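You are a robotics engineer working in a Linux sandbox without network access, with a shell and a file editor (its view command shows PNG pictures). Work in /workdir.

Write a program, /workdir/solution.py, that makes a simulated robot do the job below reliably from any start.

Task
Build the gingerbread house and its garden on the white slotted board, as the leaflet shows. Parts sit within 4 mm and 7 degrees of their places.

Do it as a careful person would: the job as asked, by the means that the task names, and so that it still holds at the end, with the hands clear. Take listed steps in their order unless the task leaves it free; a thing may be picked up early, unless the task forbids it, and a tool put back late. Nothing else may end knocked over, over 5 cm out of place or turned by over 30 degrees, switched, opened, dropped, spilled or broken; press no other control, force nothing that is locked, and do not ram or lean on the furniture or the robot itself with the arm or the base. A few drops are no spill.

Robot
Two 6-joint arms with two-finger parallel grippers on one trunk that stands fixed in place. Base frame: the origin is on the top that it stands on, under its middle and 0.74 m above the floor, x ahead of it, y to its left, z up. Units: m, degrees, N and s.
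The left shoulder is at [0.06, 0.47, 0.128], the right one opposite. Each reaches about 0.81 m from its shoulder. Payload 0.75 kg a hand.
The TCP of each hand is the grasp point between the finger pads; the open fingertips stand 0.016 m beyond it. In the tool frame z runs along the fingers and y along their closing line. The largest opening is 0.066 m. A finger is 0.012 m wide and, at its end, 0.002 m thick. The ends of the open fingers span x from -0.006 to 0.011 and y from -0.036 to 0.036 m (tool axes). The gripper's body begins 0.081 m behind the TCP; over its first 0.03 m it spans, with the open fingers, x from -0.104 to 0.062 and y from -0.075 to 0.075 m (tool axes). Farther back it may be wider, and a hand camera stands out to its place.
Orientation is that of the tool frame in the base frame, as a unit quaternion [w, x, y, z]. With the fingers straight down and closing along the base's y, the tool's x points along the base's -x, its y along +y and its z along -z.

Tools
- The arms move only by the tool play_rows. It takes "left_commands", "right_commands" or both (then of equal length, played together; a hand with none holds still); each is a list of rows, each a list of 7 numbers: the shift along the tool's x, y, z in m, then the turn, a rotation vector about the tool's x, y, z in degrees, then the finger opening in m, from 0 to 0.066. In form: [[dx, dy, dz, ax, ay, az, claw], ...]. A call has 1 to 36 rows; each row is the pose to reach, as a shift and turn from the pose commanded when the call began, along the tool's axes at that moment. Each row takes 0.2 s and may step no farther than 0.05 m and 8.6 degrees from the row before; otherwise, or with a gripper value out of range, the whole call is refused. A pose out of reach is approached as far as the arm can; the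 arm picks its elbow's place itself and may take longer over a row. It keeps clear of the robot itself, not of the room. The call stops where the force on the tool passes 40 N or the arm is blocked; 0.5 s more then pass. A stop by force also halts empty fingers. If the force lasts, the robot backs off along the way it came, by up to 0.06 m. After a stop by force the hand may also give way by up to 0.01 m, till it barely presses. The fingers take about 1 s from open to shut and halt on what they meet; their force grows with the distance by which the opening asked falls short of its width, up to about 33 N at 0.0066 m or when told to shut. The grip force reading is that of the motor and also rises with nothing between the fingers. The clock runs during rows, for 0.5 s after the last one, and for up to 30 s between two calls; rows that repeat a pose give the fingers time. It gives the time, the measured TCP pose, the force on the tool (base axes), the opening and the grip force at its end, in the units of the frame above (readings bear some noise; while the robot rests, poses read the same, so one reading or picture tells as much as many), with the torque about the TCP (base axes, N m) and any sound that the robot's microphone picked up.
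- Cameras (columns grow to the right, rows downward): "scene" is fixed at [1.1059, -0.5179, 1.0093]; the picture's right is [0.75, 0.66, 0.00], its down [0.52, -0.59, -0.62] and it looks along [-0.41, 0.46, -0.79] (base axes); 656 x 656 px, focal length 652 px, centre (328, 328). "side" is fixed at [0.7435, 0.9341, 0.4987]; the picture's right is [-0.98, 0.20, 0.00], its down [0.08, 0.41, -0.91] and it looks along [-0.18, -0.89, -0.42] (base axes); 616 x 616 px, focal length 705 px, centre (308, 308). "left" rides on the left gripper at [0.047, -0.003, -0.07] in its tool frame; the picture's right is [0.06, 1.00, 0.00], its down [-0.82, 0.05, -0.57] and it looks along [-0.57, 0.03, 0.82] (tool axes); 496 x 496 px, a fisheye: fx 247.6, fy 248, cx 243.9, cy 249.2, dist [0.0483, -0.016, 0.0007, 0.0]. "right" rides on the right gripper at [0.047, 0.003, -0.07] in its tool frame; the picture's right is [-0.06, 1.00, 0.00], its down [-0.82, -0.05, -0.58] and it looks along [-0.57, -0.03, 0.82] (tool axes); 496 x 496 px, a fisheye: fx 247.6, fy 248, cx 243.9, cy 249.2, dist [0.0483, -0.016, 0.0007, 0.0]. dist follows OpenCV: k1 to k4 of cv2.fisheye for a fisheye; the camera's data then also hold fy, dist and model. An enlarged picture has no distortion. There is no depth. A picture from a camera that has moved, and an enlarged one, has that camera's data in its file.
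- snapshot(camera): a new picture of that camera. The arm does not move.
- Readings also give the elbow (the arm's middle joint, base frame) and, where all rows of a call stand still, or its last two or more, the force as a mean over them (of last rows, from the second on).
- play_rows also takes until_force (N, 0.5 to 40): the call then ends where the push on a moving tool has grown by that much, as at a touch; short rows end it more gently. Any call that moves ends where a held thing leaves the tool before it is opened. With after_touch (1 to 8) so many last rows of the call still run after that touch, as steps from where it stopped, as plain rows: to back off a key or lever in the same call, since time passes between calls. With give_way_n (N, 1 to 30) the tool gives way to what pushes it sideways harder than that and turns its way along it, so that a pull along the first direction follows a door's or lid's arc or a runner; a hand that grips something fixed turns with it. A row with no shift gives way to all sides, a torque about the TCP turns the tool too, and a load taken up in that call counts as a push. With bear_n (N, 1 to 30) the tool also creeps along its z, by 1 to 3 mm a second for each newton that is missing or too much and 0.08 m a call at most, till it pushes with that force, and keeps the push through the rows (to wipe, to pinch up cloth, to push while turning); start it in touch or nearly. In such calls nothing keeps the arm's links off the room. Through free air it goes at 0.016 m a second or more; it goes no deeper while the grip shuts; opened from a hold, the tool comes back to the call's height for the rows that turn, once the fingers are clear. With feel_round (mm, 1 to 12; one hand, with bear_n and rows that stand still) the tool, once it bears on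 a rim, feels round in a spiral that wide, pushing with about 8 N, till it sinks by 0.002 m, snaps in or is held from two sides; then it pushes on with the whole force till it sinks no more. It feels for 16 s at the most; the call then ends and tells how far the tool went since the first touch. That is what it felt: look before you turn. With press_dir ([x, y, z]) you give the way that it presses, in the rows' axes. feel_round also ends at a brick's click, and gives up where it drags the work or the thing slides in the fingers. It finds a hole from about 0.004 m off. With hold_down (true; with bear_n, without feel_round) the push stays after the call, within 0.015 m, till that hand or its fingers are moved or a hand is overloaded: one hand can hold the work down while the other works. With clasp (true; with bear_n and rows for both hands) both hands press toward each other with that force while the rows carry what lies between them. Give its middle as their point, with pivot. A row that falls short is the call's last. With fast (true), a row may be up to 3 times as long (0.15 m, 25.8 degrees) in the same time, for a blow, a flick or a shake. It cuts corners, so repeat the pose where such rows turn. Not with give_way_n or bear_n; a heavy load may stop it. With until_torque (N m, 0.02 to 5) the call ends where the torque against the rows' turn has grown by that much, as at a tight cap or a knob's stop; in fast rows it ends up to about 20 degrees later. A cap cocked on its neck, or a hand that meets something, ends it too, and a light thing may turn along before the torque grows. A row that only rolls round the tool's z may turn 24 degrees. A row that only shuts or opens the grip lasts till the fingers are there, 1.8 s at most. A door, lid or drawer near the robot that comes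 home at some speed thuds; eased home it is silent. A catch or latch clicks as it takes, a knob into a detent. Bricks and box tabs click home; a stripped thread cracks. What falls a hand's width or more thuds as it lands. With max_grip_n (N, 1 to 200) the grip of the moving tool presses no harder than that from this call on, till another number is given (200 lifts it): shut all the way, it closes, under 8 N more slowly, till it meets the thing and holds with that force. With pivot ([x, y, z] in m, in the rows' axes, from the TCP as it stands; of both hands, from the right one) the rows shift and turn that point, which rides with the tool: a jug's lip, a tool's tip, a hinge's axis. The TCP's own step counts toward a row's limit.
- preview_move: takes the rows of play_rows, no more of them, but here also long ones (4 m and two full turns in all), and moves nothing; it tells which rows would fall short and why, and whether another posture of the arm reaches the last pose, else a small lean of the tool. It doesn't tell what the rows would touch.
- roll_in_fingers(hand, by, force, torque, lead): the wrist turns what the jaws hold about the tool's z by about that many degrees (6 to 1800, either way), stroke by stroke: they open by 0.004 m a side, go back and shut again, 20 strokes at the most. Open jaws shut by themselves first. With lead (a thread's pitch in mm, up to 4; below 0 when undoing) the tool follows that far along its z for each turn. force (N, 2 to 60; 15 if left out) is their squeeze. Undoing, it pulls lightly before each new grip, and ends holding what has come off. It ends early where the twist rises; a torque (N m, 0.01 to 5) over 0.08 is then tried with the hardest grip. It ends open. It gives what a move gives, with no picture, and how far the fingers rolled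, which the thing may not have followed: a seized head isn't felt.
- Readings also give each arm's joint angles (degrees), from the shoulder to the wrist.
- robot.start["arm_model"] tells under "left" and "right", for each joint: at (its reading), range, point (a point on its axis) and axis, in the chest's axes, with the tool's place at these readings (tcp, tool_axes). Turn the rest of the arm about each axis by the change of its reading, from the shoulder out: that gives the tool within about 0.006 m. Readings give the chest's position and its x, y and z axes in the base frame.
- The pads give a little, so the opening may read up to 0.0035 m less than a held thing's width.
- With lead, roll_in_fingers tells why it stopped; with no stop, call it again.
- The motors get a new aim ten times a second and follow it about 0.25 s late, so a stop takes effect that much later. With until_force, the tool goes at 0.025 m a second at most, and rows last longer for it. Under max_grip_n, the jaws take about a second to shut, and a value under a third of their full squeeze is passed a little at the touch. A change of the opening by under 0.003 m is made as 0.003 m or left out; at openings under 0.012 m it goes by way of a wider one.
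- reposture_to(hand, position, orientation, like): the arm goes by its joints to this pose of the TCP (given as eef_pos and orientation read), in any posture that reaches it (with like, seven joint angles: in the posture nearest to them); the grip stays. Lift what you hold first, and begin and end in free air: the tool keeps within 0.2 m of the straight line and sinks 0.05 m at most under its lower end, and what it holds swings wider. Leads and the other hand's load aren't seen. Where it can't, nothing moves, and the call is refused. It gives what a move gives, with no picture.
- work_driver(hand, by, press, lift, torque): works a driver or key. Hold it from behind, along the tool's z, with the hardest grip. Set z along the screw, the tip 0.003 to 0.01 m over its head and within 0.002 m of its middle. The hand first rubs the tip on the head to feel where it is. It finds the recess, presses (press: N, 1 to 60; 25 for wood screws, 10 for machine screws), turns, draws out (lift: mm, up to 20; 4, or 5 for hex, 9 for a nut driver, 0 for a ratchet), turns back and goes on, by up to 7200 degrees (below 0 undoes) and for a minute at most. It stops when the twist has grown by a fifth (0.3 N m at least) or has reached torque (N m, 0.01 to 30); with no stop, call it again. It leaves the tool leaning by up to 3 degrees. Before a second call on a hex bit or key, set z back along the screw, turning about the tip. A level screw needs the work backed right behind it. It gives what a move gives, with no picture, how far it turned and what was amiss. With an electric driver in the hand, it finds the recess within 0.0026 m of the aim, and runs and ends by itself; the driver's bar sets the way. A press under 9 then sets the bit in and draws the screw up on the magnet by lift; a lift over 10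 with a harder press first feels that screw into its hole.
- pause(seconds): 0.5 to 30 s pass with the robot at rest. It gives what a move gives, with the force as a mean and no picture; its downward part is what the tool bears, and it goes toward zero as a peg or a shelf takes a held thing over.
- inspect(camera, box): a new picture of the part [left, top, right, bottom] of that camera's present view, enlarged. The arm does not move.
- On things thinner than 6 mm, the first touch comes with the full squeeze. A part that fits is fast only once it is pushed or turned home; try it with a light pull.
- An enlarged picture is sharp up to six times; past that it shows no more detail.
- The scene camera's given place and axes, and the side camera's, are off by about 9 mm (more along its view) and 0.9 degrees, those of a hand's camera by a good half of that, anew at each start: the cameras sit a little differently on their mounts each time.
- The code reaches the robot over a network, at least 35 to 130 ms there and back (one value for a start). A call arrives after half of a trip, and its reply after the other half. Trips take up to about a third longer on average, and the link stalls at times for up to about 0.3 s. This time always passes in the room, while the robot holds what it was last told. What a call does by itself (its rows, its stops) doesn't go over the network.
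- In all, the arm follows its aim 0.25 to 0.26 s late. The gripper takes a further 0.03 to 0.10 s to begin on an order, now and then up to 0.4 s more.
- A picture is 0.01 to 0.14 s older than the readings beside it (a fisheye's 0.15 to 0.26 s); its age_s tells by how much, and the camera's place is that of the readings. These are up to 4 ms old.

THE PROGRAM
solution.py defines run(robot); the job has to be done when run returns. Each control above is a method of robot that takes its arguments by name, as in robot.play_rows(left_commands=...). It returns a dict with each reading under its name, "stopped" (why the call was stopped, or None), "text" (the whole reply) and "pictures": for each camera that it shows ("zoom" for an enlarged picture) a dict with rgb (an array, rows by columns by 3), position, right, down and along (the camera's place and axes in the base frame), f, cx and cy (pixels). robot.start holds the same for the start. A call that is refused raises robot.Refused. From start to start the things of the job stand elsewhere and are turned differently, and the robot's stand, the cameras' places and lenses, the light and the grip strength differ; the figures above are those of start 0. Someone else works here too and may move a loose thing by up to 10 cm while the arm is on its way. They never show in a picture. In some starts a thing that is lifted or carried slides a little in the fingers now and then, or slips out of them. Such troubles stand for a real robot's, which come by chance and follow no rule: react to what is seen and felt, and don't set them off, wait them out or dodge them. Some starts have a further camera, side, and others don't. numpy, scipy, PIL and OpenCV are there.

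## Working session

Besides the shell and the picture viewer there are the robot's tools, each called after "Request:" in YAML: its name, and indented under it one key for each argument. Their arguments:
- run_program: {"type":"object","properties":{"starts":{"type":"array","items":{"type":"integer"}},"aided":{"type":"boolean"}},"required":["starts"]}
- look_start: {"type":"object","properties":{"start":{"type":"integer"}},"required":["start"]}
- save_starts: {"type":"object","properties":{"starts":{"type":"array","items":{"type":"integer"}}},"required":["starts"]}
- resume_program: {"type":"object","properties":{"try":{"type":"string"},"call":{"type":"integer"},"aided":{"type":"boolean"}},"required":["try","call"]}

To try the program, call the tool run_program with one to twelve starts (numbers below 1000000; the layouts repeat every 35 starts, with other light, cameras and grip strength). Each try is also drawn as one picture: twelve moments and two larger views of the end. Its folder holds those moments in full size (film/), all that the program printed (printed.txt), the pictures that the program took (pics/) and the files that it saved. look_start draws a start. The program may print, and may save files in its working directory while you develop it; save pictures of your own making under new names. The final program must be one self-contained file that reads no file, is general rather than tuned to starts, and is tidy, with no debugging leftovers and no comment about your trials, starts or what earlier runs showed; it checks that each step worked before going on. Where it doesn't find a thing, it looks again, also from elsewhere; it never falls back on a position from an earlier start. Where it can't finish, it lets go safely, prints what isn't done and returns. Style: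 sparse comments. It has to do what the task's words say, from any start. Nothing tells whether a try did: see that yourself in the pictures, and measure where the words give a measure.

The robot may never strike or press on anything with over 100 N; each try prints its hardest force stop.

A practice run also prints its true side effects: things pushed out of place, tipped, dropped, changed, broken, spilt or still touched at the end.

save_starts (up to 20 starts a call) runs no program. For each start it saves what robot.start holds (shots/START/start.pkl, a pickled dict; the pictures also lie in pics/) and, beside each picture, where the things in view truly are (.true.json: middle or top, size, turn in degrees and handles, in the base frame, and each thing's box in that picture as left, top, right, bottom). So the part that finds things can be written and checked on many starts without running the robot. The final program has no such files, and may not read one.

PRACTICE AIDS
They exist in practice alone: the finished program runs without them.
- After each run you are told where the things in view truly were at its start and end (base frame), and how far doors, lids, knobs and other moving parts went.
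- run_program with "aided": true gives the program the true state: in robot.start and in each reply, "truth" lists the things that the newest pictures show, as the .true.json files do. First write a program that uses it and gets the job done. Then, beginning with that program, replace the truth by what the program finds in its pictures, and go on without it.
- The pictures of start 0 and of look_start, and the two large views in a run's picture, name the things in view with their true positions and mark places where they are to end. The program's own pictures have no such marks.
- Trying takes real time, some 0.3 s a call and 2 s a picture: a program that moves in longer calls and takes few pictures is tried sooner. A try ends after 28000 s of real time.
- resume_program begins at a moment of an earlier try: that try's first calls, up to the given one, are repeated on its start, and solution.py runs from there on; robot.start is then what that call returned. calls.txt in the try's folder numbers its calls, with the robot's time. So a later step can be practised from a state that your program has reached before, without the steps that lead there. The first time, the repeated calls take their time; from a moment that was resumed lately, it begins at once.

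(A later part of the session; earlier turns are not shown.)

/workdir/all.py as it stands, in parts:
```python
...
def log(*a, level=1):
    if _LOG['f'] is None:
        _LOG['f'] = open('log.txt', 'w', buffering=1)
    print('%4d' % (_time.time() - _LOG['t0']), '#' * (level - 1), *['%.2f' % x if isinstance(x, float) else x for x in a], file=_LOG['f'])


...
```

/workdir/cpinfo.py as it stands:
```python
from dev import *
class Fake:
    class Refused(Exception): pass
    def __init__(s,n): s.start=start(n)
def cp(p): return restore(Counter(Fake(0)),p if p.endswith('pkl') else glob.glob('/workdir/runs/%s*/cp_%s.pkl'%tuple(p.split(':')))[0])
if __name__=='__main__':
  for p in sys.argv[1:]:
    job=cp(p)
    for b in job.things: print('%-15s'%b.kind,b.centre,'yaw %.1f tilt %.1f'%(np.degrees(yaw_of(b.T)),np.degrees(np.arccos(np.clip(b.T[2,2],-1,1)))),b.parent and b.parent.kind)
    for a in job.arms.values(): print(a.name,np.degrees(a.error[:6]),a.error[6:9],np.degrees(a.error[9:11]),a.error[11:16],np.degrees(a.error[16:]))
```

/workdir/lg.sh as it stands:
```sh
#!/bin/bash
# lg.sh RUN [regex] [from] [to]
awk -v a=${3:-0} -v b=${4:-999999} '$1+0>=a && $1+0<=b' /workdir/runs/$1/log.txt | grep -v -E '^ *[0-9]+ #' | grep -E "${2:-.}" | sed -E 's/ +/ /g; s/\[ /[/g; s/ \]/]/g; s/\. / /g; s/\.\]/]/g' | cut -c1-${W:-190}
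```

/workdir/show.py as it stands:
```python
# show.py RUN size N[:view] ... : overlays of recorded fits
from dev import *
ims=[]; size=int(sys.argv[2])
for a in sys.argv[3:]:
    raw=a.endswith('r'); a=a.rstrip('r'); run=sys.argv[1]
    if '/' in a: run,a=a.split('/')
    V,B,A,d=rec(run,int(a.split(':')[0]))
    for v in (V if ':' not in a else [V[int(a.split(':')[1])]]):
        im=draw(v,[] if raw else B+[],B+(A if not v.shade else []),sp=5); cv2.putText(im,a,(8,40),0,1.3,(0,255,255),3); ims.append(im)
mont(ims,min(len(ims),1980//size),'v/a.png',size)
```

Request:
run_program:
  starts: [142,143,144,145,149,157,159,160]

```text
start 142: the program ran to its end; ended at 878 s after 430 calls; force stops 1, the hardest at 40 N; side effects: gh tree b is still touched; picture: runs/019_start142/film.png
truly, at the start (base frame, m): slotted house board middle [0.48, -0.029, 0.01], turned 94.0 degrees; gingerbread wall middle [0.478, -0.421, 0.041], turned 92.0 degrees; gingerbread wall middle [0.411, -0.248, 0.041], turned 92.0 degrees; gingerbread gable middle [0.472, -0.278, 0.056], turned 92.0 degrees; gingerbread gable middle [0.417, -0.391, 0.056], turned 92.0 degrees; chocolate door biscuit middle [0.537, -0.443, 0.034], turned 92.0 degrees; gingerbread roof middle [0.637, -0.466, 0.026], turned -75.0 degrees; gingerbread roof middle [0.627, -0.221, 0.026], turned 3.0 degrees; gingerbread ridge middle [0.53, -0.266, 0.026], turned 92.0 degrees; gingerbread chimney middle [0.533, -0.36, 0.031], turned 51.0 degrees; notched tree biscuit middle [0.44, 0.225, 0.047], turned 90.0 degrees; pointed tree biscuit middle [0.44, 0.335, 0.047], turned 90.0 degrees; gingerbread man middle [0.548, 0.28, 0.038], turned 90.0 degrees; snowman biscuit middle [0.548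, 0.36, 0.037], turned 90.0 degrees; gingerbread fence middle [0.602, 0.198, 0.027], turned 90.0 degrees; gingerbread fence middle [0.602, 0.28, 0.027], turned 90.0 degrees
truly, at the end (base frame, m): slotted house board middle [0.436, 0.184, 0.01], turned 96.0 degrees; gingerbread wall middle [0.407, 0.122, 0.042], turned -174.0 degrees; gingerbread wall middle [0.4, 0.2, 0.042], turned -175.0 degrees; gingerbread gable middle [0.358, 0.156, 0.057], turned 96.0 degrees; gingerbread gable middle [0.448, 0.165, 0.057], turned 96.0 degrees; chocolate door biscuit middle [0.46, 0.166, 0.035], turned -84.0 degrees; gingerbread roof middle [0.411, 0.124, 0.102], turned 6.0 degrees; gingerbread roof middle [0.398, 0.198, 0.102], turned 6.0 degrees; gingerbread ridge middle [0.404, 0.161, 0.113], turned -174.0 degrees; gingerbread chimney middle [0.404, 0.162, 0.138], turned 6.0 degrees; notched tree biscuit middle [0.377, 0.273, 0.048], turned 95.0 degrees; pointed tree biscuit middle [0.383, 0.278, 0.097], turned 5.0 degrees; gingerbread man middle [0.503, 0.481, 0.038], turned 91.0 degrees; snowman biscuit middle [0.502, 0.561, 0.037], turned 90.0 degrees; gingerbread fence middle [0.559, 0.399, 0.027], turned 91.0 degrees; gingerbread fence middle [0.557, 0.481, 0.027], turned 91.0 degrees
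  File "solution.py", line 2089, in persist
    troubled(self, action, trouble)  #D
    ~~~~~~~~^^^^^^^^^^^^^^^^^^^^^^^
  File "solution.py", line 2302, in troubled
    raise Abort()
<run_path>.Abort

start 143: the program ran to its end; ended at 661 s after 306 calls; force stops 0; side effects: none; picture: runs/019_start143/film.png
truly, at the start (base frame, m): slotted house board middle [0.515, -0.019, 0.01], turned 92.0 degrees; gingerbread wall middle [0.47, -0.424, 0.041], turned 94.0 degrees; gingerbread wall middle [0.398, -0.252, 0.041], turned 94.0 degrees; gingerbread gable middle [0.46, -0.281, 0.056], turned 94.0 degrees; gingerbread gable middle [0.408, -0.395, 0.056], turned 94.0 degrees; chocolate door biscuit middle [0.529, -0.444, 0.034], turned 94.0 degrees; gingerbread roof middle [0.635, -0.414, 0.026], turned -94.0 degrees; gingerbread roof middle [0.627, -0.256, 0.026], turned -46.0 degrees; gingerbread ridge middle [0.517, -0.267, 0.026], turned 94.0 degrees; gingerbread chimney middle [0.502, -0.39, 0.031], turned 126.0 degrees; notched tree biscuit middle [0.422, 0.24, 0.047], turned 89.0 degrees; pointed tree biscuit middle [0.424, 0.35, 0.047], turned 89.0 degrees; gingerbread man middle [0.531, 0.293, 0.038], turned 89.0 degrees; snowman biscuit middle [0.532, 0.373, 0.037], turned 89.0 degrees; gingerbread fence middle [0.584, 0.211, 0.027], turned 89.0 degrees; gingerbread fence middle [0.585, 0.293, 0.027], turned 89.0 degrees
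truly, at the end (base frame, m): slotted house board middle [0.446, -0.175, 0.01], turned 92.0 degrees; gingerbread wall middle [0.414, -0.234, 0.042], turned -178.0 degrees; gingerbread wall middle [0.41, -0.157, 0.042], turned -178.0 degrees; gingerbread gable middle [0.367, -0.197, 0.057], turned 92.0 degrees; gingerbread gable middle [0.457, -0.194, 0.057], turned 92.0 degrees; chocolate door biscuit middle [0.469, -0.194, 0.035], turned 92.0 degrees; gingerbread roof middle [0.568, -0.57, 0.026], turned -98.0 degrees; gingerbread roof middle [0.573, -0.413, 0.026], turned -51.0 degrees; gingerbread ridge middle [0.463, -0.416, 0.026], turned 89.0 degrees; gingerbread chimney middle [0.438, -0.536, 0.031], turned 121.0 degrees; notched tree biscuit middle [0.373, 0.392, 0.047], turned 90.0 degrees; pointed tree biscuit middle [0.374, 0.502, 0.047], turned 90.0 degrees; gingerbread man middle [0.481, 0.448, 0.038], turned 90.0 degrees; snowman biscuit middle [0.481, 0.528, 0.037], turned 90.0 degrees; gingerbread fence middle [0.535, 0.365, 0.027], turned 90.0 degrees; gingerbread fence middle [0.535, 0.447, 0.027], turned 90.0 degrees
  File "solution.py", line 2089, in persist
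    troubled(self, action, trouble)  #D
    ~~~~~~~~^^^^^^^^^^^^^^^^^^^^^^^
  File "solution.py", line 2302, in troubled
    raise Abort()
<run_path>.Abort

start 144: the program ran to its end; ended at 1400 s after 702 calls; force stops 0; side effects: none; picture: runs/019_start144/film.png
truly, at the start (base frame, m): slotted house board middle [0.46, -0.023, 0.01], turned 87.0 degrees; gingerbread wall middle [0.467, -0.421, 0.041], turned 83.0 degrees; gingerbread wall middle [0.429, -0.239, 0.041], turned 83.0 degrees; gingerbread gable middle [0.484, -0.279, 0.056], turned 83.0 degrees; gingerbread gable middle [0.411, -0.381, 0.056], turned 83.0 degrees; chocolate door biscuit middle [0.521, -0.452, 0.034], turned 83.0 degrees; gingerbread roof middle [0.619, -0.423, 0.026], turned 158.0 degrees; gingerbread roof middle [0.666, -0.265, 0.025], turned -13.0 degrees; gingerbread ridge middle [0.543, -0.276, 0.026], turned 83.0 degrees; gingerbread chimney middle [0.612, -0.331, 0.031], turned -86.0 degrees; notched tree biscuit middle [0.44, 0.225, 0.047], turned 90.0 degrees; pointed tree biscuit middle [0.44, 0.335, 0.047], turned 90.0 degrees; gingerbread man middle [0.548, 0.28, 0.038], turned 90.0 degrees; snowman biscuit middle [0.548, 0.36, 0.037], turned 90.0 degrees; gingerbread fence middle [0.602, 0.198, 0.027], turned 90.0 degrees; gingerbread fence middle [0.602, 0.28, 0.027], turned 90.0 degrees
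truly, at the end (base frame, m): slotted house board middle [0.432, -0.01, 0.01], turned 86.0 degrees; gingerbread wall middle [0.394, -0.067, 0.042], turned 176.0 degrees; gingerbread wall middle [0.399, 0.011, 0.042], turned 176.0 degrees; gingerbread gable middle [0.351, -0.025, 0.057], turned 87.0 degrees; gingerbread gable middle [0.441, -0.031, 0.057], turned 87.0 degrees; chocolate door biscuit middle [0.453, -0.032, 0.035], turned -94.0 degrees; gingerbread roof middle [0.395, -0.065, 0.102], turned 177.0 degrees; gingerbread roof middle [0.398, 0.01, 0.102], turned -3.0 degrees; gingerbread ridge middle [0.396, -0.028, 0.113], turned 177.0 degrees; gingerbread chimney middle [0.397, -0.028, 0.138], turned -4.0 degrees; notched tree biscuit middle [0.383, 0.088, 0.048], turned 86.0 degrees; pointed tree biscuit middle [0.384, 0.088, 0.062], turned -5.0 degrees; gingerbread man middle [0.468, 0.039, 0.039], turned 86.0 degrees; snowman biscuit middle [0.461, 0.094, 0.038], turned 86.0 degrees; gingerbread fence middle [0.51, -0.106, 0.028], turned 86.0 degrees; gingerbread fence middle [0.518, 0.02, 0.028], turned 86.0 degrees
solution.py:1473: RuntimeWarning: invalid value encountered in arccos
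  log('   ', kind, fit.share(part), quality, fit.seen(part), part.centre, np.degrees(np.arccos(part.T[2, 2])), aloft, level=2)  #D

start 145: the program ran to its end; ended at 1199 s after 576 calls; force stops 0; side effects: none; picture: runs/019_start145/film.png
truly, at the start (base frame, m): slotted house board middle [0.53, 0.04, 0.01], turned 90.0 degrees; gingerbread wall middle [0.476, -0.359, 0.041], turned 95.0 degrees; gingerbread wall middle [0.401, -0.189, 0.041], turned 95.0 degrees; gingerbread gable middle [0.463, -0.217, 0.056], turned 95.0 degrees; gingerbread gable middle [0.413, -0.332, 0.056], turned 95.0 degrees; chocolate door biscuit middle [0.536, -0.378, 0.034], turned 95.0 degrees; gingerbread roof middle [0.647, -0.414, 0.023], turned 71.0 degrees; gingerbread roof middle [0.593, -0.187, 0.026], turned 95.0 degrees; gingerbread ridge middle [0.52, -0.202, 0.026], turned 95.0 degrees; gingerbread chimney middle [0.599, -0.284, 0.031], turned 32.0 degrees; notched tree biscuit middle [0.44, 0.275, 0.047], turned 90.0 degrees; pointed tree biscuit middle [0.44, 0.385, 0.047], turned 90.0 degrees; gingerbread man middle [0.548, 0.33, 0.038], turned 90.0 degrees; snowman biscuit middle [0.548, 0.41, 0.037], turned 90.0 degrees; gingerbread fence middle [0.602, 0.248, 0.027], turned 90.0 degrees; gingerbread fence middle [0.602, 0.33, 0.027], turned 90.0 degrees
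truly, at the end (base frame, m): slotted house board middle [0.433, 0.195, 0.01], turned 96.0 degrees; gingerbread wall middle [0.405, 0.133, 0.042], turned -174.0 degrees; gingerbread wall middle [0.396, 0.21, 0.042], turned -174.0 degrees; gingerbread gable middle [0.356, 0.166, 0.057], turned 96.0 degrees; gingerbread gable middle [0.445, 0.176, 0.057], turned 96.0 degrees; chocolate door biscuit middle [0.457, 0.177, 0.035], turned -84.0 degrees; gingerbread roof middle [0.397, 0.209, 0.102], turned -174.0 degrees; gingerbread roof middle [0.403, 0.134, 0.102], turned -174.0 degrees; gingerbread ridge middle [0.401, 0.172, 0.113], turned -174.0 degrees; gingerbread chimney middle [0.4, 0.172, 0.138], turned 6.0 degrees; notched tree biscuit middle [0.368, 0.284, 0.048], turned 96.0 degrees; pointed tree biscuit middle [0.369, 0.283, 0.062], turned 6.0 degrees; gingerbread man middle [0.46, 0.25, 0.039], turned 96.0 degrees; snowman biscuit middle [0.444, 0.303, 0.038], turned 96.0 degrees; gingerbread fence middle [0.544, 0.407, 0.027], turned 89.0 degrees; gingerbread fence middle [0.546, 0.489, 0.027], turned 89.0 degrees
  File "solution.py", line 2089, in persist
    troubled(self, action, trouble)  #D
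    ~~~~~~~~^^^^^^^^^^^^^^^^^^^^^^^
  File "solution.py", line 2302, in troubled
    raise Abort()
<run_path>.Abort

start 149: the program ran to its end; ended at 1925 s after 921 calls; force stops 0; side effects: none; picture: runs/019_start149/film.png
truly, at the start (base frame, m): slotted house board middle [0.53, 0.04, 0.01], turned 90.0 degrees; gingerbread wall middle [0.483, -0.354, 0.041], turned 91.0 degrees; gingerbread wall middle [0.421, -0.178, 0.041], turned 91.0 degrees; gingerbread gable middle [0.481, -0.211, 0.056], turned 91.0 degrees; gingerbread gable middle [0.422, -0.321, 0.056], turned 91.0 degrees; chocolate door biscuit middle [0.541, -0.377, 0.034], turned 91.0 degrees; gingerbread roof middle [0.642, -0.305, 0.026], turned -3.0 degrees; gingerbread roof middle [0.652, -0.172, 0.026], turned -34.0 degrees; gingerbread ridge middle [0.539, -0.2, 0.026], turned 91.0 degrees; gingerbread chimney middle [0.366, -0.397, 0.012], turned 94.0 degrees; notched tree biscuit middle [0.44, 0.275, 0.047], turned 90.0 degrees; pointed tree biscuit middle [0.44, 0.385, 0.047], turned 90.0 degrees; gingerbread man middle [0.548, 0.33, 0.038], turned 90.0 degrees; snowman biscuit middle [0.548, 0.41, 0.037], turned 90.0 degrees; gingerbread fence middle [0.602, 0.248, 0.027], turned 90.0 degrees; gingerbread fence middle [0.602, 0.33, 0.027], turned 90.0 degrees
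truly, at the end (base frame, m): slotted house board middle [0.518, 0.051, 0.01], turned 93.0 degrees; gingerbread wall middle [0.486, -0.01, 0.042], turned -176.0 degrees; gingerbread wall middle [0.481, 0.068, 0.042], turned -177.0 degrees; gingerbread gable middle [0.439, 0.026, 0.057], turned 94.0 degrees; gingerbread gable middle [0.529, 0.032, 0.057], turned 94.0 degrees; chocolate door biscuit middle [0.541, 0.032, 0.035], turned -87.0 degrees; gingerbread roof middle [0.48, 0.067, 0.102], turned 4.0 degrees; gingerbread roof middle [0.49, -0.008, 0.102], turned -176.0 degrees; gingerbread ridge middle [0.484, 0.03, 0.113], turned -176.0 degrees; gingerbread chimney middle [0.485, 0.03, 0.138], turned 4.0 degrees; notched tree biscuit middle [0.457, 0.143, 0.048], turned 93.0 degrees; pointed tree biscuit middle [0.457, 0.142, 0.062], turned 2.0 degrees; gingerbread man middle [0.547, 0.105, 0.039], turned 94.0 degrees; snowman biscuit middle [0.533, 0.159, 0.038], turned 93.0 degrees; gingerbread fence middle [0.607, -0.034, 0.028], turned -87.0 degrees; gingerbread fence middle [0.6, 0.091, 0.028], turned 94.0 degrees

start 157: the program ran to its end; ended at 1467 s after 752 calls; force stops 0; side effects: none; picture: runs/019_start157/film.png
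truly, at the start (base frame, m): slotted house board middle [0.53, 0.04, 0.01], turned 90.0 degrees; gingerbread wall middle [0.48, -0.353, 0.041], turned 90.0 degrees; gingerbread wall middle [0.42, -0.177, 0.041], turned 90.0 degrees; gingerbread gable middle [0.48, -0.21, 0.056], turned 90.0 degrees; gingerbread gable middle [0.42, -0.32, 0.056], turned 90.0 degrees; chocolate door biscuit middle [0.538, -0.377, 0.034], turned 90.0 degrees; gingerbread roof middle [0.631, -0.419, 0.023], turned -86.0 degrees; gingerbread roof middle [0.601, -0.187, 0.026], turned -80.0 degrees; gingerbread ridge middle [0.538, -0.2, 0.026], turned 90.0 degrees; gingerbread chimney middle [0.521, -0.419, 0.017], turned 0.0 degrees; notched tree biscuit middle [0.44, 0.275, 0.047], turned 90.0 degrees; pointed tree biscuit middle [0.44, 0.385, 0.047], turned 90.0 degrees; gingerbread man middle [0.548, 0.33, 0.038], turned 90.0 degrees; snowman biscuit middle [0.548, 0.41, 0.037], turned 90.0 degrees; gingerbread fence middle [0.602, 0.248, 0.027], turned 90.0 degrees; gingerbread fence middle [0.602, 0.33, 0.027], turned 90.0 degrees
truly, at the end (base frame, m): slotted house board middle [0.517, 0.055, 0.01], turned 87.0 degrees; gingerbread wall middle [0.479, -0.002, 0.042], turned 177.0 degrees; gingerbread wall middle [0.483, 0.077, 0.042], turned 177.0 degrees; gingerbread gable middle [0.436, 0.04, 0.057], turned 87.0 degrees; gingerbread gable middle [0.526, 0.035, 0.057], turned 87.0 degrees; chocolate door biscuit middle [0.538, 0.034, 0.035], turned -93.0 degrees; gingerbread roof middle [0.48, 0.0, 0.102], turned -3.0 degrees; gingerbread roof middle [0.484, 0.075, 0.102], turned -3.0 degrees; gingerbread ridge middle [0.481, 0.038, 0.113], turned 177.0 degrees; gingerbread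 chimney middle [0.482, 0.038, 0.138], turned -2.0 degrees; notched tree biscuit middle [0.467, 0.153, 0.048], turned -93.0 degrees; pointed tree biscuit middle [0.466, 0.153, 0.062], turned -3.0 degrees; gingerbread man middle [0.552, 0.106, 0.039], turned 87.0 degrees; snowman biscuit middle [0.544, 0.16, 0.038], turned 87.0 degrees; gingerbread fence middle [0.596, -0.039, 0.028], turned 87.0 degrees; gingerbread fence middle [0.603, 0.086, 0.028], turned 87.0 degrees

start 159: the program ran to its end; ended at 1422 s after 743 calls; force stops 0; side effects: none; picture: runs/019_start159/film.png
truly, at the start (base frame, m): slotted house board middle [0.456, -0.022, 0.01], turned -166.0 degrees; gingerbread wall middle [0.461, -0.413, 0.041], turned 88.0 degrees; gingerbread wall middle [0.407, -0.236, 0.041], turned 88.0 degrees; gingerbread gable middle [0.466, -0.27, 0.056], turned 88.0 degrees; gingerbread gable middle [0.402, -0.379, 0.056], turned 88.0 degrees; chocolate door biscuit middle [0.519, -0.439, 0.034], turned 88.0 degrees; gingerbread roof middle [0.586, -0.467, 0.026], turned -111.0 degrees; gingerbread roof middle [0.598, -0.255, 0.026], turned 88.0 degrees; gingerbread ridge middle [0.524, -0.262, 0.026], turned 88.0 degrees; gingerbread chimney middle [0.521, -0.374, 0.031], turned 88.0 degrees; notched tree biscuit middle [0.384, 0.225, 0.047], turned 91.0 degrees; pointed tree biscuit middle [0.385, 0.335, 0.047], turned 89.0 degrees; gingerbread man middle [0.493, 0.278, 0.038], turned 89.0 degrees; snowman biscuit middle [0.494, 0.358, 0.037], turned 89.0 degrees; gingerbread fence middle [0.546, 0.196, 0.027], turned 89.0 degrees; gingerbread fence middle [0.547, 0.278, 0.027], turned 89.0 degrees
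truly, at the end (base frame, m): slotted house board middle [0.467, -0.014, 0.01], turned -167.0 degrees; gingerbread wall middle [0.533, -0.035, 0.042], turned 103.0 degrees; gingerbread wall middle [0.456, -0.053, 0.042], turned 103.0 degrees; gingerbread gable middle [0.504, -0.088, 0.057], turned 13.0 degrees; gingerbread gable middle [0.485, 0.0, 0.057], turned -167.0 degrees; chocolate door biscuit middle [0.482, 0.012, 0.035], turned -167.0 degrees; gingerbread roof middle [0.458, -0.052, 0.102], turned -77.0 degrees; gingerbread roof middle [0.531, -0.035, 0.102], turned 103.0 degrees; gingerbread ridge middle [0.495, -0.044, 0.113], turned 103.0 degrees; gingerbread chimney middle [0.495, -0.045, 0.138], turned 104.0 degrees; notched tree biscuit middle [0.387, -0.089, 0.048], turned -168.0 degrees; pointed tree biscuit middle [0.387, -0.089, 0.062], turned -78.0 degrees; gingerbread man middle [0.41, 0.006, 0.039], turned -167.0 degrees; snowman biscuit middle [0.359, -0.016, 0.038], turned 13.0 degrees; gingerbread fence middle [0.537, 0.088, 0.028], turned 13.0 degrees; gingerbread fence middle [0.415, 0.06, 0.028], turned -167.0 degrees

start 160: the program ran to its end; ended at 402 s after 189 calls; force stops 0; side effects: none; picture: runs/019_start160/film.png
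truly, at the start (base frame, m): slotted house board middle [0.499, 0.026, 0.01], turned -167.0 degrees; gingerbread wall middle [0.452, -0.349, 0.041], turned 87.0 degrees; gingerbread wall middle [0.401, -0.17, 0.041], turned 87.0 degrees; gingerbread gable middle [0.459, -0.206, 0.056], turned 87.0 degrees; gingerbread gable middle [0.393, -0.313, 0.056], turned 87.0 degrees; chocolate door biscuit middle [0.508, -0.376, 0.034], turned 87.0 degrees; gingerbread roof middle [0.62, -0.351, 0.026], turned 21.0 degrees; gingerbread roof middle [0.592, -0.194, 0.026], turned 87.0 degrees; gingerbread ridge middle [0.517, -0.199, 0.026], turned 87.0 degrees; gingerbread chimney middle [0.512, -0.311, 0.031], turned 87.0 degrees; notched tree biscuit middle [0.42, 0.275, 0.047], turned 82.0 degrees; pointed tree biscuit middle [0.435, 0.384, 0.047], turned 82.0 degrees; gingerbread man middle [0.535, 0.315, 0.038], turned 82.0 degrees; snowman biscuit middle [0.545, 0.394, 0.037], turned 82.0 degrees; gingerbread fence middle [0.577, 0.226, 0.027], turned 82.0 degrees; gingerbread fence middle [0.588, 0.307, 0.027], turned 82.0 degrees
truly, at the end (base frame, m): slotted house board middle [0.531, -0.169, 0.01], turned -164.0 degrees; gingerbread wall middle [0.426, -0.561, 0.041], turned 87.0 degrees; gingerbread wall middle [0.374, -0.382, 0.041], turned 87.0 degrees; gingerbread gable middle [0.433, -0.418, 0.056], turned 87.0 degrees; gingerbread gable middle [0.367, -0.525, 0.056], turned 87.0 degrees; chocolate door biscuit middle [0.483, -0.587, 0.034], turned 87.0 degrees; gingerbread roof middle [0.6, -0.549, 0.026], turned 26.0 degrees; gingerbread roof middle [0.564, -0.403, 0.026], turned 88.0 degrees; gingerbread ridge middle [0.491, -0.411, 0.026], turned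 87.0 degrees; gingerbread chimney middle [0.486, -0.519, 0.031], turned 89.0 degrees; notched tree biscuit middle [0.373, 0.396, 0.047], turned 87.0 degrees; pointed tree biscuit middle [0.378, 0.506, 0.047], turned 87.0 degrees; gingerbread man middle [0.483, 0.446, 0.038], turned 87.0 degrees; snowman biscuit middle [0.487, 0.526, 0.037], turned 86.0 degrees; gingerbread fence middle [0.533, 0.362, 0.027], turned 88.0 degrees; gingerbread fence middle [0.537, 0.443, 0.027], turned 87.0 degrees
  File "solution.py", line 2089, in persist
    troubled(self, action, trouble)  #D
    ~~~~~~~~^^^^^^^^^^^^^^^^^^^^^^^
  File "solution.py", line 2302, in troubled
    raise Abort()
<run_path>.Abort
```

```bash
cd /workdir; for d in runs/019_*; do echo "== $d"; W=230 ./lg.sh $(basename $d) 'TROUBLE|UNBUILT|DONE|STOPPED|audit|display|ASIDE|CHECKPOINT (built|surv)' | sed -E "s/ at \[/ [/; s/<<run_path>.Body object at 0x[0-9a-f]*>//; s/'//g" | cut -c1-170; done
```

```text
== runs/019_start142
 140 CHECKPOINT survey call 30 cpu 32 robot t 76.80
 823 ASIDE blue lollipop 31.43 table [250 260 7.33] tilt 70.00 [-1.82 0.49 52.18]
 864 display 14.89 16.00 0.68
 953 ASIDE red lollipop 31.15 table [290 380 7.33] tilt 60.00 [-1.67 0.45 52.5]
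1323 STOPPED t: 874.7
1323 TROUBLE step Interrupted(stopped in row 15 (left hand): the force on the tool passed its limit at 40 N (the readings are from after the stop); the commanded pose is 
1325 TROUBLE step Interrupted(no free way) call 428 [recover, withdraw, travel, route]
1328 TROUBLE step Interrupted(no free way) call 429 [recover, withdraw, travel, route]
1330 TROUBLE step Interrupted(no free way) call 430 [recover, withdraw, travel, route]
== runs/019_start143
 143 CHECKPOINT survey call 33 cpu 35 robot t 83.10
 180 ASIDE red lollipop 33.90 table [290 360 7.33] tilt 60.00 [-1.22 -1.22 52.5]
 242 ASIDE blue lollipop 31.65 table [290 520 7.33] tilt 60.00 [-1.67 -0.45 52.5]
 738 TROUBLE step Interrupted(the door is not in its place) call 246 [step]
 774 TROUBLE step Missing() door call 258 [step, fetch, pick]
 840 TROUBLE step Interrupted(the door cannot be brought to its place) call 272 [step, fetch]
 859 audit door 0.00 74.00 0.28 -0.60
1026 TROUBLE step Interrupted(no door is to be found) call 306 [step]
== runs/019_start144
 124 CHECKPOINT survey call 30 cpu 32 robot t 71.30
 135 ASIDE green lollipop 34.01 table [280 240 7.33] tilt 70.00 [-1.33 -1.33 52.18]
 735 display 3.54 87.00 0.38
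 825 ASIDE red lollipop 31.79 table [230 170 7.33] tilt 70.00 [-1.82 0.49 52.18]
1295 ASIDE blue lollipop 12.81 garden rack [459.36 506.26 35.85] tilt 80.00 [1.97 -0 51.15]
1494 TROUBLE step Interrupted(no free way) call 489 [step, fetch, pick, travel, route]
1518 audit red lollipop 0.29 56.00 0.73 0.33
1528 ASIDE green lollipop 10.75 table [250 240 7.33] tilt 80.00 [1.39 1.39 51.15]
1924 CHECKPOINT built call 611 cpu 223 robot t 1230.00
2132 DONE [18, 13, 31]
== runs/019_start145
 150 CHECKPOINT survey call 30 cpu 36 robot t 83.20
 200 ASIDE red lollipop 31.89 table [290 340 7.33] tilt 80.00 [1.97 -0 51.15]
 257 ASIDE green lollipop 34.64 table [330 280 7.33] tilt 90.00 [-1.93 0.52 51.5]
1126 ASIDE green lollipop 31.33 table [330 280 7.33] tilt 80.00 [1.71 -0.98 51.15]
1437 ASIDE blue lollipop 18.51 garden rack [440.79 421.24 35.85] tilt 60.00 [1.22 -1.22 50.5]
1451 TROUBLE step Interrupted(the blue lollipop has moved) call 473 [step, fetch, set_aside, pick]
1466 audit blue lollipop 0.22 127.00 0.94 0.74
1473 audit red lollipop 0.16 94.00 0.86 0.64
1478 ASIDE blue lollipop 18.89 garden rack [440.8 421.42 35.85] tilt 60.00 [1.5 -0.87 50.5]
1529 TROUBLE step Awkward(the blue lollipop sits badly in the hand) call 489 [step, fetch, set_aside, fit_in, destination]
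1593 ASIDE blue lollipop 9.15 garden rack [441.08 421.56 35.85] tilt 50.00 [1.48 -0.4 50.21]
1808 TROUBLE step Interrupted(the green lollipop cannot be brought to its place) call 563 [step, fetch]
1831 audit red lollipop 0.32 98.00 0.90 0.39
1844 TROUBLE step Interrupted(the green lollipop cannot be brought to its place) call 568 [step, fetch]
1876 TROUBLE step Interrupted(the green lollipop cannot be brought to its place) call 572 [step, fetch]
1903 TROUBLE step Interrupted(the green lollipop cannot be brought to its place) call 576 [step, fetch]
== runs/019_start149
 318 CHECKPOINT survey call 66 cpu 69 robot t 178.00
 360 ASIDE red lollipop 34.59 table [290 440 7.33] tilt 60.00 [-1.67 -0.45 52.5]
 418 ASIDE green lollipop 31.67 table [290 320 7.33] tilt 80.00 [1.97 -0 51.15]
1170 TROUBLE step Interrupted(no chimney is to be found) call 362 [step]
1190 audit roof 0.33 334.00 0.81 0.21
1323 TROUBLE step Interrupted(no chimney is to be found) call 397 [step]
1333 audit roof 0.33 334.00 0.82 0.21
1404 ASIDE chimney 4.31 table [260 -330 12] tilt 80.00 [0 0 21]
1416 TROUBLE step Missing() chimney call 416 [step, fetch, set_aside, pick]
1433 audit roof 0.33 334.00 0.83 0.21
1469 ASIDE chimney 13.70 table [260 -280 12] tilt 90.00 [0 0 16.5]
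1657 audit chimney 0.34 229.00 0.47 0.31
1658 ASIDE blue lollipop 33.57 table [310 380 7.33] tilt 100.00 [-1.9 -0.51 51.15]
1801 ASIDE blue lollipop 31.05 table [310 380 7.33] tilt 70.00 [-1.63 -0.94 52.18]
2265 ASIDE blue lollipop 8.54 garden rack [438.53 589.21 35.85] tilt 80.00 [1.71 0.98 51.15]
2475 ASIDE green lollipop 9.27 garden rack [440.88 439.5 35.85] tilt 70.00 [1.88 0 50.82]
2952 audit roof 0.24 320.00 0.75 0.10
2952 CHECKPOINT built call 841 cpu 385 robot t 1769.30
3183 DONE [23, 6, 21]
== runs/019_start157
 171 CHECKPOINT survey call 30 cpu 39 robot t 84.40
 205 ASIDE red lollipop 36.23 table [290 520 7.33] tilt 60.00 [-1.67 0.45 52.5]
 240 display 3.55 8.00 0.73
 280 ASIDE green lollipop 37.16 table [290 430 7.33] tilt 110.00 [-1.82 -0.49 50.82]
 305 display 5.55 0 0.00
1200 ASIDE blue lollipop 31.15 table [280 310 7.33] tilt 60.00 [-1.73 0 52.5]
1608 ASIDE blue lollipop 8.75 garden rack [442.14 548.03 35.85] tilt 80.00 [1.97 -0 51.15]
2177 audit red lollipop 0.29 110.00 0.94 0.40
2177 CHECKPOINT built call 694 cpu 238 robot t 1341.90
2362 DONE [5, 6, 21]
== runs/019_start159
 131 CHECKPOINT survey call 30 cpu 28 robot t 73.00
 134 ASIDE red lollipop 31.84 table [280 310 7.33] tilt 70.00 [-1.82 -0.49 52.18]
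1063 display 3.72 17.00 0.40
1073 TROUBLE step Awkward(the chimney does not go in) call 359 [step, fit_in]
1218 ASIDE green lollipop 33.38 table [280 390 7.33] tilt 110.00 [-1.82 -0.49 50.82]
1331 TROUBLE slide Interrupted(the fingertip does not get down beside the board) call 448 [slide, push]
1688 ASIDE blue lollipop 10.18 table [310 230 7.33] tilt 80.00 [-1.97 0 51.85]
2160 CHECKPOINT built call 707 cpu 217 robot t 1353.10
2284 DONE [6, 5, 14]
== runs/019_start160
 138 CHECKPOINT survey call 30 cpu 35 robot t 81.30
 169 ASIDE blue lollipop 33.72 table [280 310 7.33] tilt 90.00 [-2 0 51.5]
 202 display 5.29 28.00 0.74
 227 display 8.62 25.00 0.75
 250 display 5.49 22.00 0.80
 260 TROUBLE slide Awkward(the blue lollipop does not stay still in the hand) call 57 [slide, stow, set_aside, lay]
 280 audit red lollipop 0.19 69.00 0.77 0.50
 320 ASIDE red lollipop 38.65 table [290 390 7.33] tilt 100.00 [-1.39 1.39 51.15]
 549 TROUBLE step Interrupted(out of reach) call 162 [step, fit_in, slot_in, hover, carry, move, straight]
 567 audit roof 0.14 227.00 0.95 0.61
 569 audit chimney 0.29 95.00 0.62 0.49
 609 TROUBLE step Interrupted(the wall cannot be brought to its place) call 180 [step, fetch]
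 625 TROUBLE step Interrupted(the wall cannot be brought to its place) call 185 [step, fetch]
 634 TROUBLE step Interrupted(the wall cannot be brought to its place) call 189 [step, fetch]
```

```bash
cd /workdir && grep -v -E '# +(LAG|aim|.*route)|## LAG' runs/019_start142/log.txt | awk '$1+0>=1265 && $1+0<=1324' | sed -E 's/ +/ /g; s/\[ /[/g; s/ \]/]/g; s/\. / /g' | cut -c1-200 | head -50
```

```text
1266 # follow 7 dq [0.01 0.13 -0.04 -0.03 0.04 0.08] way [-1 -1 -1 -1 1 1] dp [-0.01 -0 -0.63] F [0.3, 0.9, -3.7]
1270 observe hs share 0.80 1014 | notched tree 0.69/220 [1.6 -0.3 -0.3 0.2 -0.3 -0.1] rec 83
1270 RESULT notched tree [0.3 -1 1.1 -0.1 -0 -0.3] 0
1270 CHECKPOINT step9 call 414 cpu 153 robot t 843.20
1271 FETCH pointed tree 4.75 inf [12 0 41.] tilt 10.00
1275 # follow 12 dq [-0.34 -0.25 0.24 0.15 -0.05 -0.55] way [1 -1 1 -1 1 1] dp [-0.59 -1.96 0.33] F [4.2, 1.4, -0.4]
1276 # follow 5 dq [0.08 0.13 -0.09 0.01 0.04 0.12] way [-1 1 1 -1 -1 1] dp [0.14 0.58 -0.35] F [0.5, 0.9, 2.4]
1280 observe h share 0.83 328 | pointed tree 0.57/53 [-0 -0.4 -0 -0 -0.2 -0.1] rec 84
1282 # follow 8 dq [-0.01 -0.14 0.1 0.03 -0.14 0.23] way [-1 1 1 -1 -1 1] dp [-0.03 0.06 0.38] F [1.3, 0.7, 3.5]
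1284 gripped 7.00 33.20 [0.6 1.1 1.1 -0.2 0.2 0.1]
1287 # follow 6 dq [-0.02 -0.13 0.03 -0.02 -0.06 -0.08] way [-1 -1 -1 1 1 -1] dp [0.18 -0.14 0.65] F [0.6, 0.8, -4.2]
1292 # follow 18 dq [0.22 0.13 -0.1 -0.01 0.25 -0.08] way [-1 1 -1 1 1 1] dp [0.46 1.37 -0.24] F [-6.1, 3.5, -1.9]
1294 # follow 5 dq [0.11 -0.02 0.11 -0.01 -0.21 0.36] way [-1 1 1 1 -1 1] dp [0.54 0.55 -0.46] F [0.5, -0.6, 2.7]
1304 observe hs share 0.71 852 wider 20 3 | tool 0.00/0 [1.6 -4.3 -0.7 -2 -0.2 -0.6] | pointed tree 0.80/98 [-0.8 -1.7 0.6 2.6 0.5 1.3] rec 85
1313 # follow 9 dq [0.19 0.09 -0.07 -0.12 -0.05 0.35] way [1 1 1 -1 -1 1] dp [0.91 0.53 -0.2] F [-0.5, -0.5, 2.1]
1313 above [0 0.] [0.94 0.33 72.81] [-0.2 0 -0.1]
1316 # follow 6 dq [0.25 0.08 0.07 -0.18 -0.06 0.47] way [1 1 1 -1 -1 1] dp [0.46 0.98 -0.82] F [0.5, -0.3, 2.3]
1316 touched [0.42 0.82 63.24] [0.5, -0.3, 2.3]
1323 STOPPED t: 874.7
1323 TROUBLE step Interrupted('stopped in row 15 (left hand): the force on the tool passed its limit at 40 N (the readings are from after the stop); the commanded pose is now the measured one') call 4
1323 CHECKPOINT trouble427 call 427 cpu 160 robot t 874.70
```

```bash
cd /workdir && S=400 python3 crop.py 019_start142 'pointed tree' 190 85 85r && grep -A12 STOPPED runs/019_start142/log.txt | grep -E 'left_(eef|wrist|mom)'; python3 cpinfo.py 019_start142:trouble427 | grep -E 'tree|left|board'; ls runs/019_start142/film
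```

```text
left_eef_pos: [0.4, 0.2788, 0.0897]
left_wrist_force: [-3.5, 1.2, 3.4]
left_moment: [0.03, -0.31, 0.02]
notched tree    [358.47 272.11  47.75] yaw 95.3 tilt 0.0 board
pointed tree    [368.13 272.16  89.41] yaw 5.9 tilt 3.2 tool
wall            [392.73 120.64  42.  ] yaw -174.7 tilt 0.0 board
wall            [385.46 198.3   42.  ] yaw -174.7 tilt 0.0 board
gable           [344.29 155.28  57.5 ] yaw 95.3 tilt 0.0 board
gable           [433.9  163.66  57.5 ] yaw 95.3 tilt 0.0 board
door            [446.55 164.85  35.  ] yaw 95.3 tilt 0.0 board
ridge           [389.1  159.47 113.  ] yaw -174.7 tilt 0.0 board
board           [422.08 182.65  12.75] yaw 95.3 tilt 0.0 None
roof            [385.56 197.31 102.03] yaw -174.7 tilt 40.0 board
roof            [392.64 121.63 102.03] yaw 5.3 tilt 40.0 board
chimney         [389.1  159.47 137.5 ] yaw -174.7 tilt 0.0 board
left [-0.7  -0.15  1.02  1.01 -0.39 -5.79] [-11.58  -2.76   4.64] [ 0.43 -0.66] [ -3.39   2.63   1.42   0.13 -11.25] [-1.15  1.02  6.44]
00_0s.png
01_27s.png
02_77s.png
03_127s.png
04_177s.png
05_232s.png
06_287s.png
07_403s.png
08_573s.png
09_716s.png
10_768s.png
11_878s.png
```

View /workdir/v/a.png

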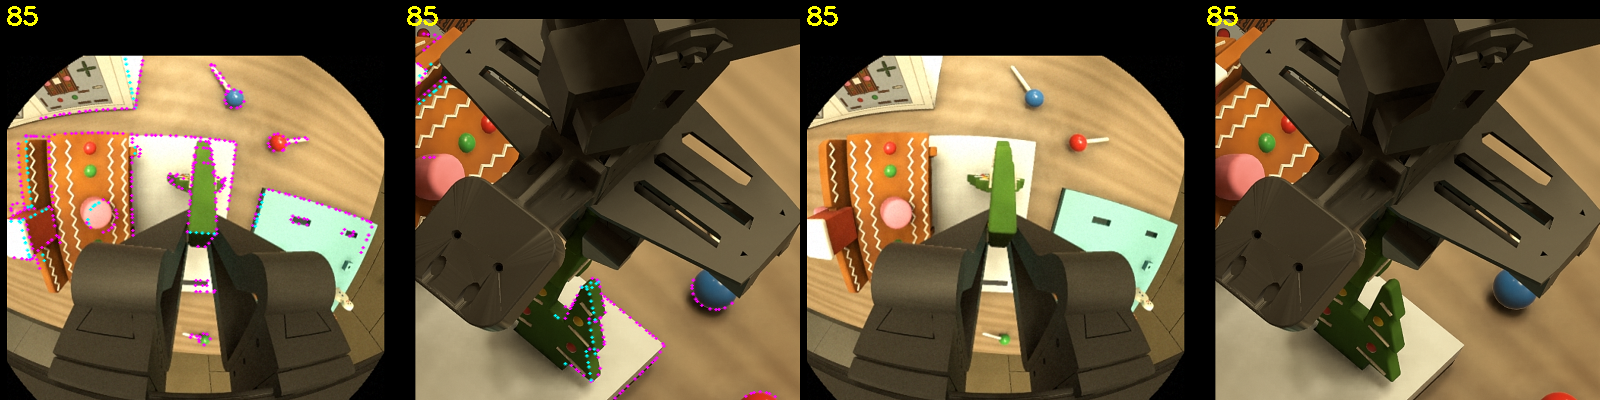

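```bash
cd /workdir && python3 show.py 019_start142 900 85:0 83:0
```

```text
(no output)
```

View /workdir/v/a.png

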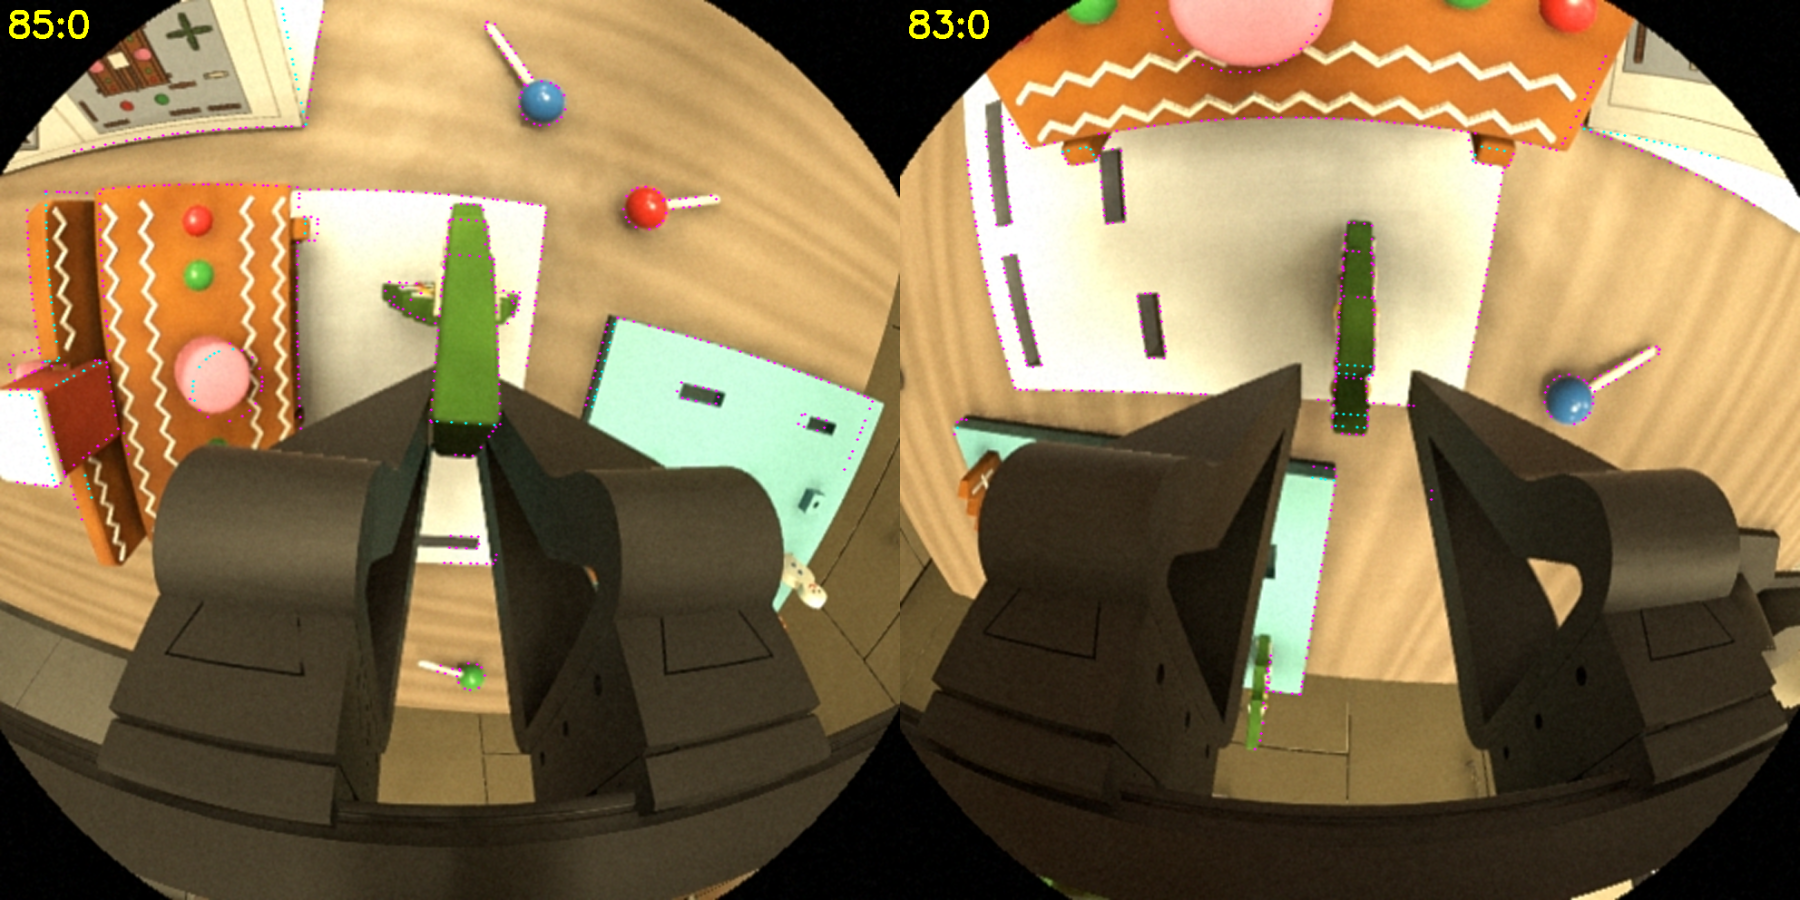

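```bash
cd /workdir && cat > lf.sh <<'E'
#!/bin/bash
# lf.sh RUN from to : log with level 2 lines except follow
grep -v -E '^ *[0-9]+ #+ +(LAG|aim|route|follow)' /workdir/runs/$1/log.txt | awk -v a=$2 -v b=$3 '$1+0>=a && $1+0<=b' | sed -E 's/ +/ /g; s/\[ /[/g; s/ \]/]/g; s/\. / /g; s/\.\]/]/g' | cut -c1-${W:-170}
E
chmod +x lf.sh; ./lf.sh 019_start143 690 862 | head -50
```

```text
 698 swept [2.06 -0.22 -3.69] [4.3, 3.9, 0.6]
 707 observe hs share 0.91 1180 | door 0.86/86 [-0.1 0.8 0 1 0 -0.3] rec 45
 710 above [5.78 -3.55 1.66] -1 -1
 721 swept [0.24 -0.9 -4.52] [7.8, 5.5, 0.6]
 727 pressed [-0.74 -1.15 -13.86] [1.6, 0.2, 10.5]
 738 observe hs share 0.92 1128 wider 5 2 | door 0.62/50 [1.2 4.7 3.2 2.4 0.9 1.9] rec 46
 738 RESULT door [0.3 3.9 6.9 2.4 0.7 2] 2
 738 TROUBLE step Interrupted('the door is not in its place') call 246 at ['step']
 738 CHECKPOINT trouble246 call 246 cpu 104 robot t 503.40
 746 observe s share 0.75 911 rec 47
 752 observe ssss share 0.85 4243 rec 48
 754 FETCH door 11.60 13.45 [-0 -1.5 42] tilt 12.00
 766 observe h share 0.90 590 | door 0.80/17 [-0.3 0.2 -0.1 -0.4 0.4 -0.1] rec 49
 770 gripped 0.00 23.20 [1.9 -0.4 -13.1 -0.2 -1.3 -0.3]
 774 TROUBLE step Missing(<<run_path>.Body object at 0x7f2470a3f150>) door call 258 at ['step', 'fetch', 'pick']
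 774 CHECKPOINT trouble258 call 258 cpu 108 robot t 526.00
 782 observe s share 0.78 905 rec 50
 787 observe ssss share 0.85 4205 rec 51
 795 observe h share 0.86 585 rec 52
 801 observe h share 0.82 587 | tool 0.00/0 [1.3 1.3 -0.8 -0.2 0.2 -0.2] rec 53
 802 # door 0.00 0.50 0 [480.68 -583.47 34] 0.00 0.50
 803 # door 0.38 0.22 39.00 [484.23 -181.87 42.55] 1.24 -6.76
 809 # door 0.00 0.55 0 [551.51 340.79 47.23] 19.57 1.02
 809 # door 0.00 0.54 0 [550.86 333.69 46.01] 11.04 0.92
 809 # door 0.00 0.54 0 [557.67 381.6 52.83] 14.40 -1.34
 809 find door 0.60 [484.4 -181.3 13.6 0.7 -1.3 101.9] 1.24
 809 seek ['door'] rec 54
 819 observe h share 0.81 505 rec 55
 820 # door 0.00 -0.58 0 [480.8 -583.4 34] 0.53 0.46
 820 # door 0.43 0.15 39.00 [484.3 -181.75 42.58] 1.04 -6.64
 827 # door 0.31 0.44 10.00 [430.84 400.79 47.05] 22.12 0.64
 827 # door 0.39 0.43 15.00 [438.55 355.14 47.18] 20.70 0.92
 827 # door 0.00 0.43 11.00 [433.73 405.76 42.98] 13.14 -1.47
 827 find door 0.82 [447.6 350.3 20.1 -7 -19.5 -16.9] 20.70
 828 seek [] rec 56
 840 FETCH door inf inf [0 -1.5 32] tilt 60.00
 840 TROUBLE step Interrupted('the door cannot be brought to its place') call 272 at ['step', 'fetch']
 840 CHECKPOINT trouble272 call 272 cpu 124 robot t 560.30
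 842 observe s share 0.77 928 rec 57
 851 observe ssss share 0.84 4277 rec 58
 859 observe ssss share 0.84 4257 wider 1 3 | door 0.28/75 [1.9 -2.9 0.1 3.3 -1.2 -2] rec 59
 859 audit door 0.00 74.00 0.28 -0.60
```

```bash
cd /workdir && S=400 python3 crop.py 019_start143 door 110 46 46r 49 49r 45
```

```text
(no output)
```

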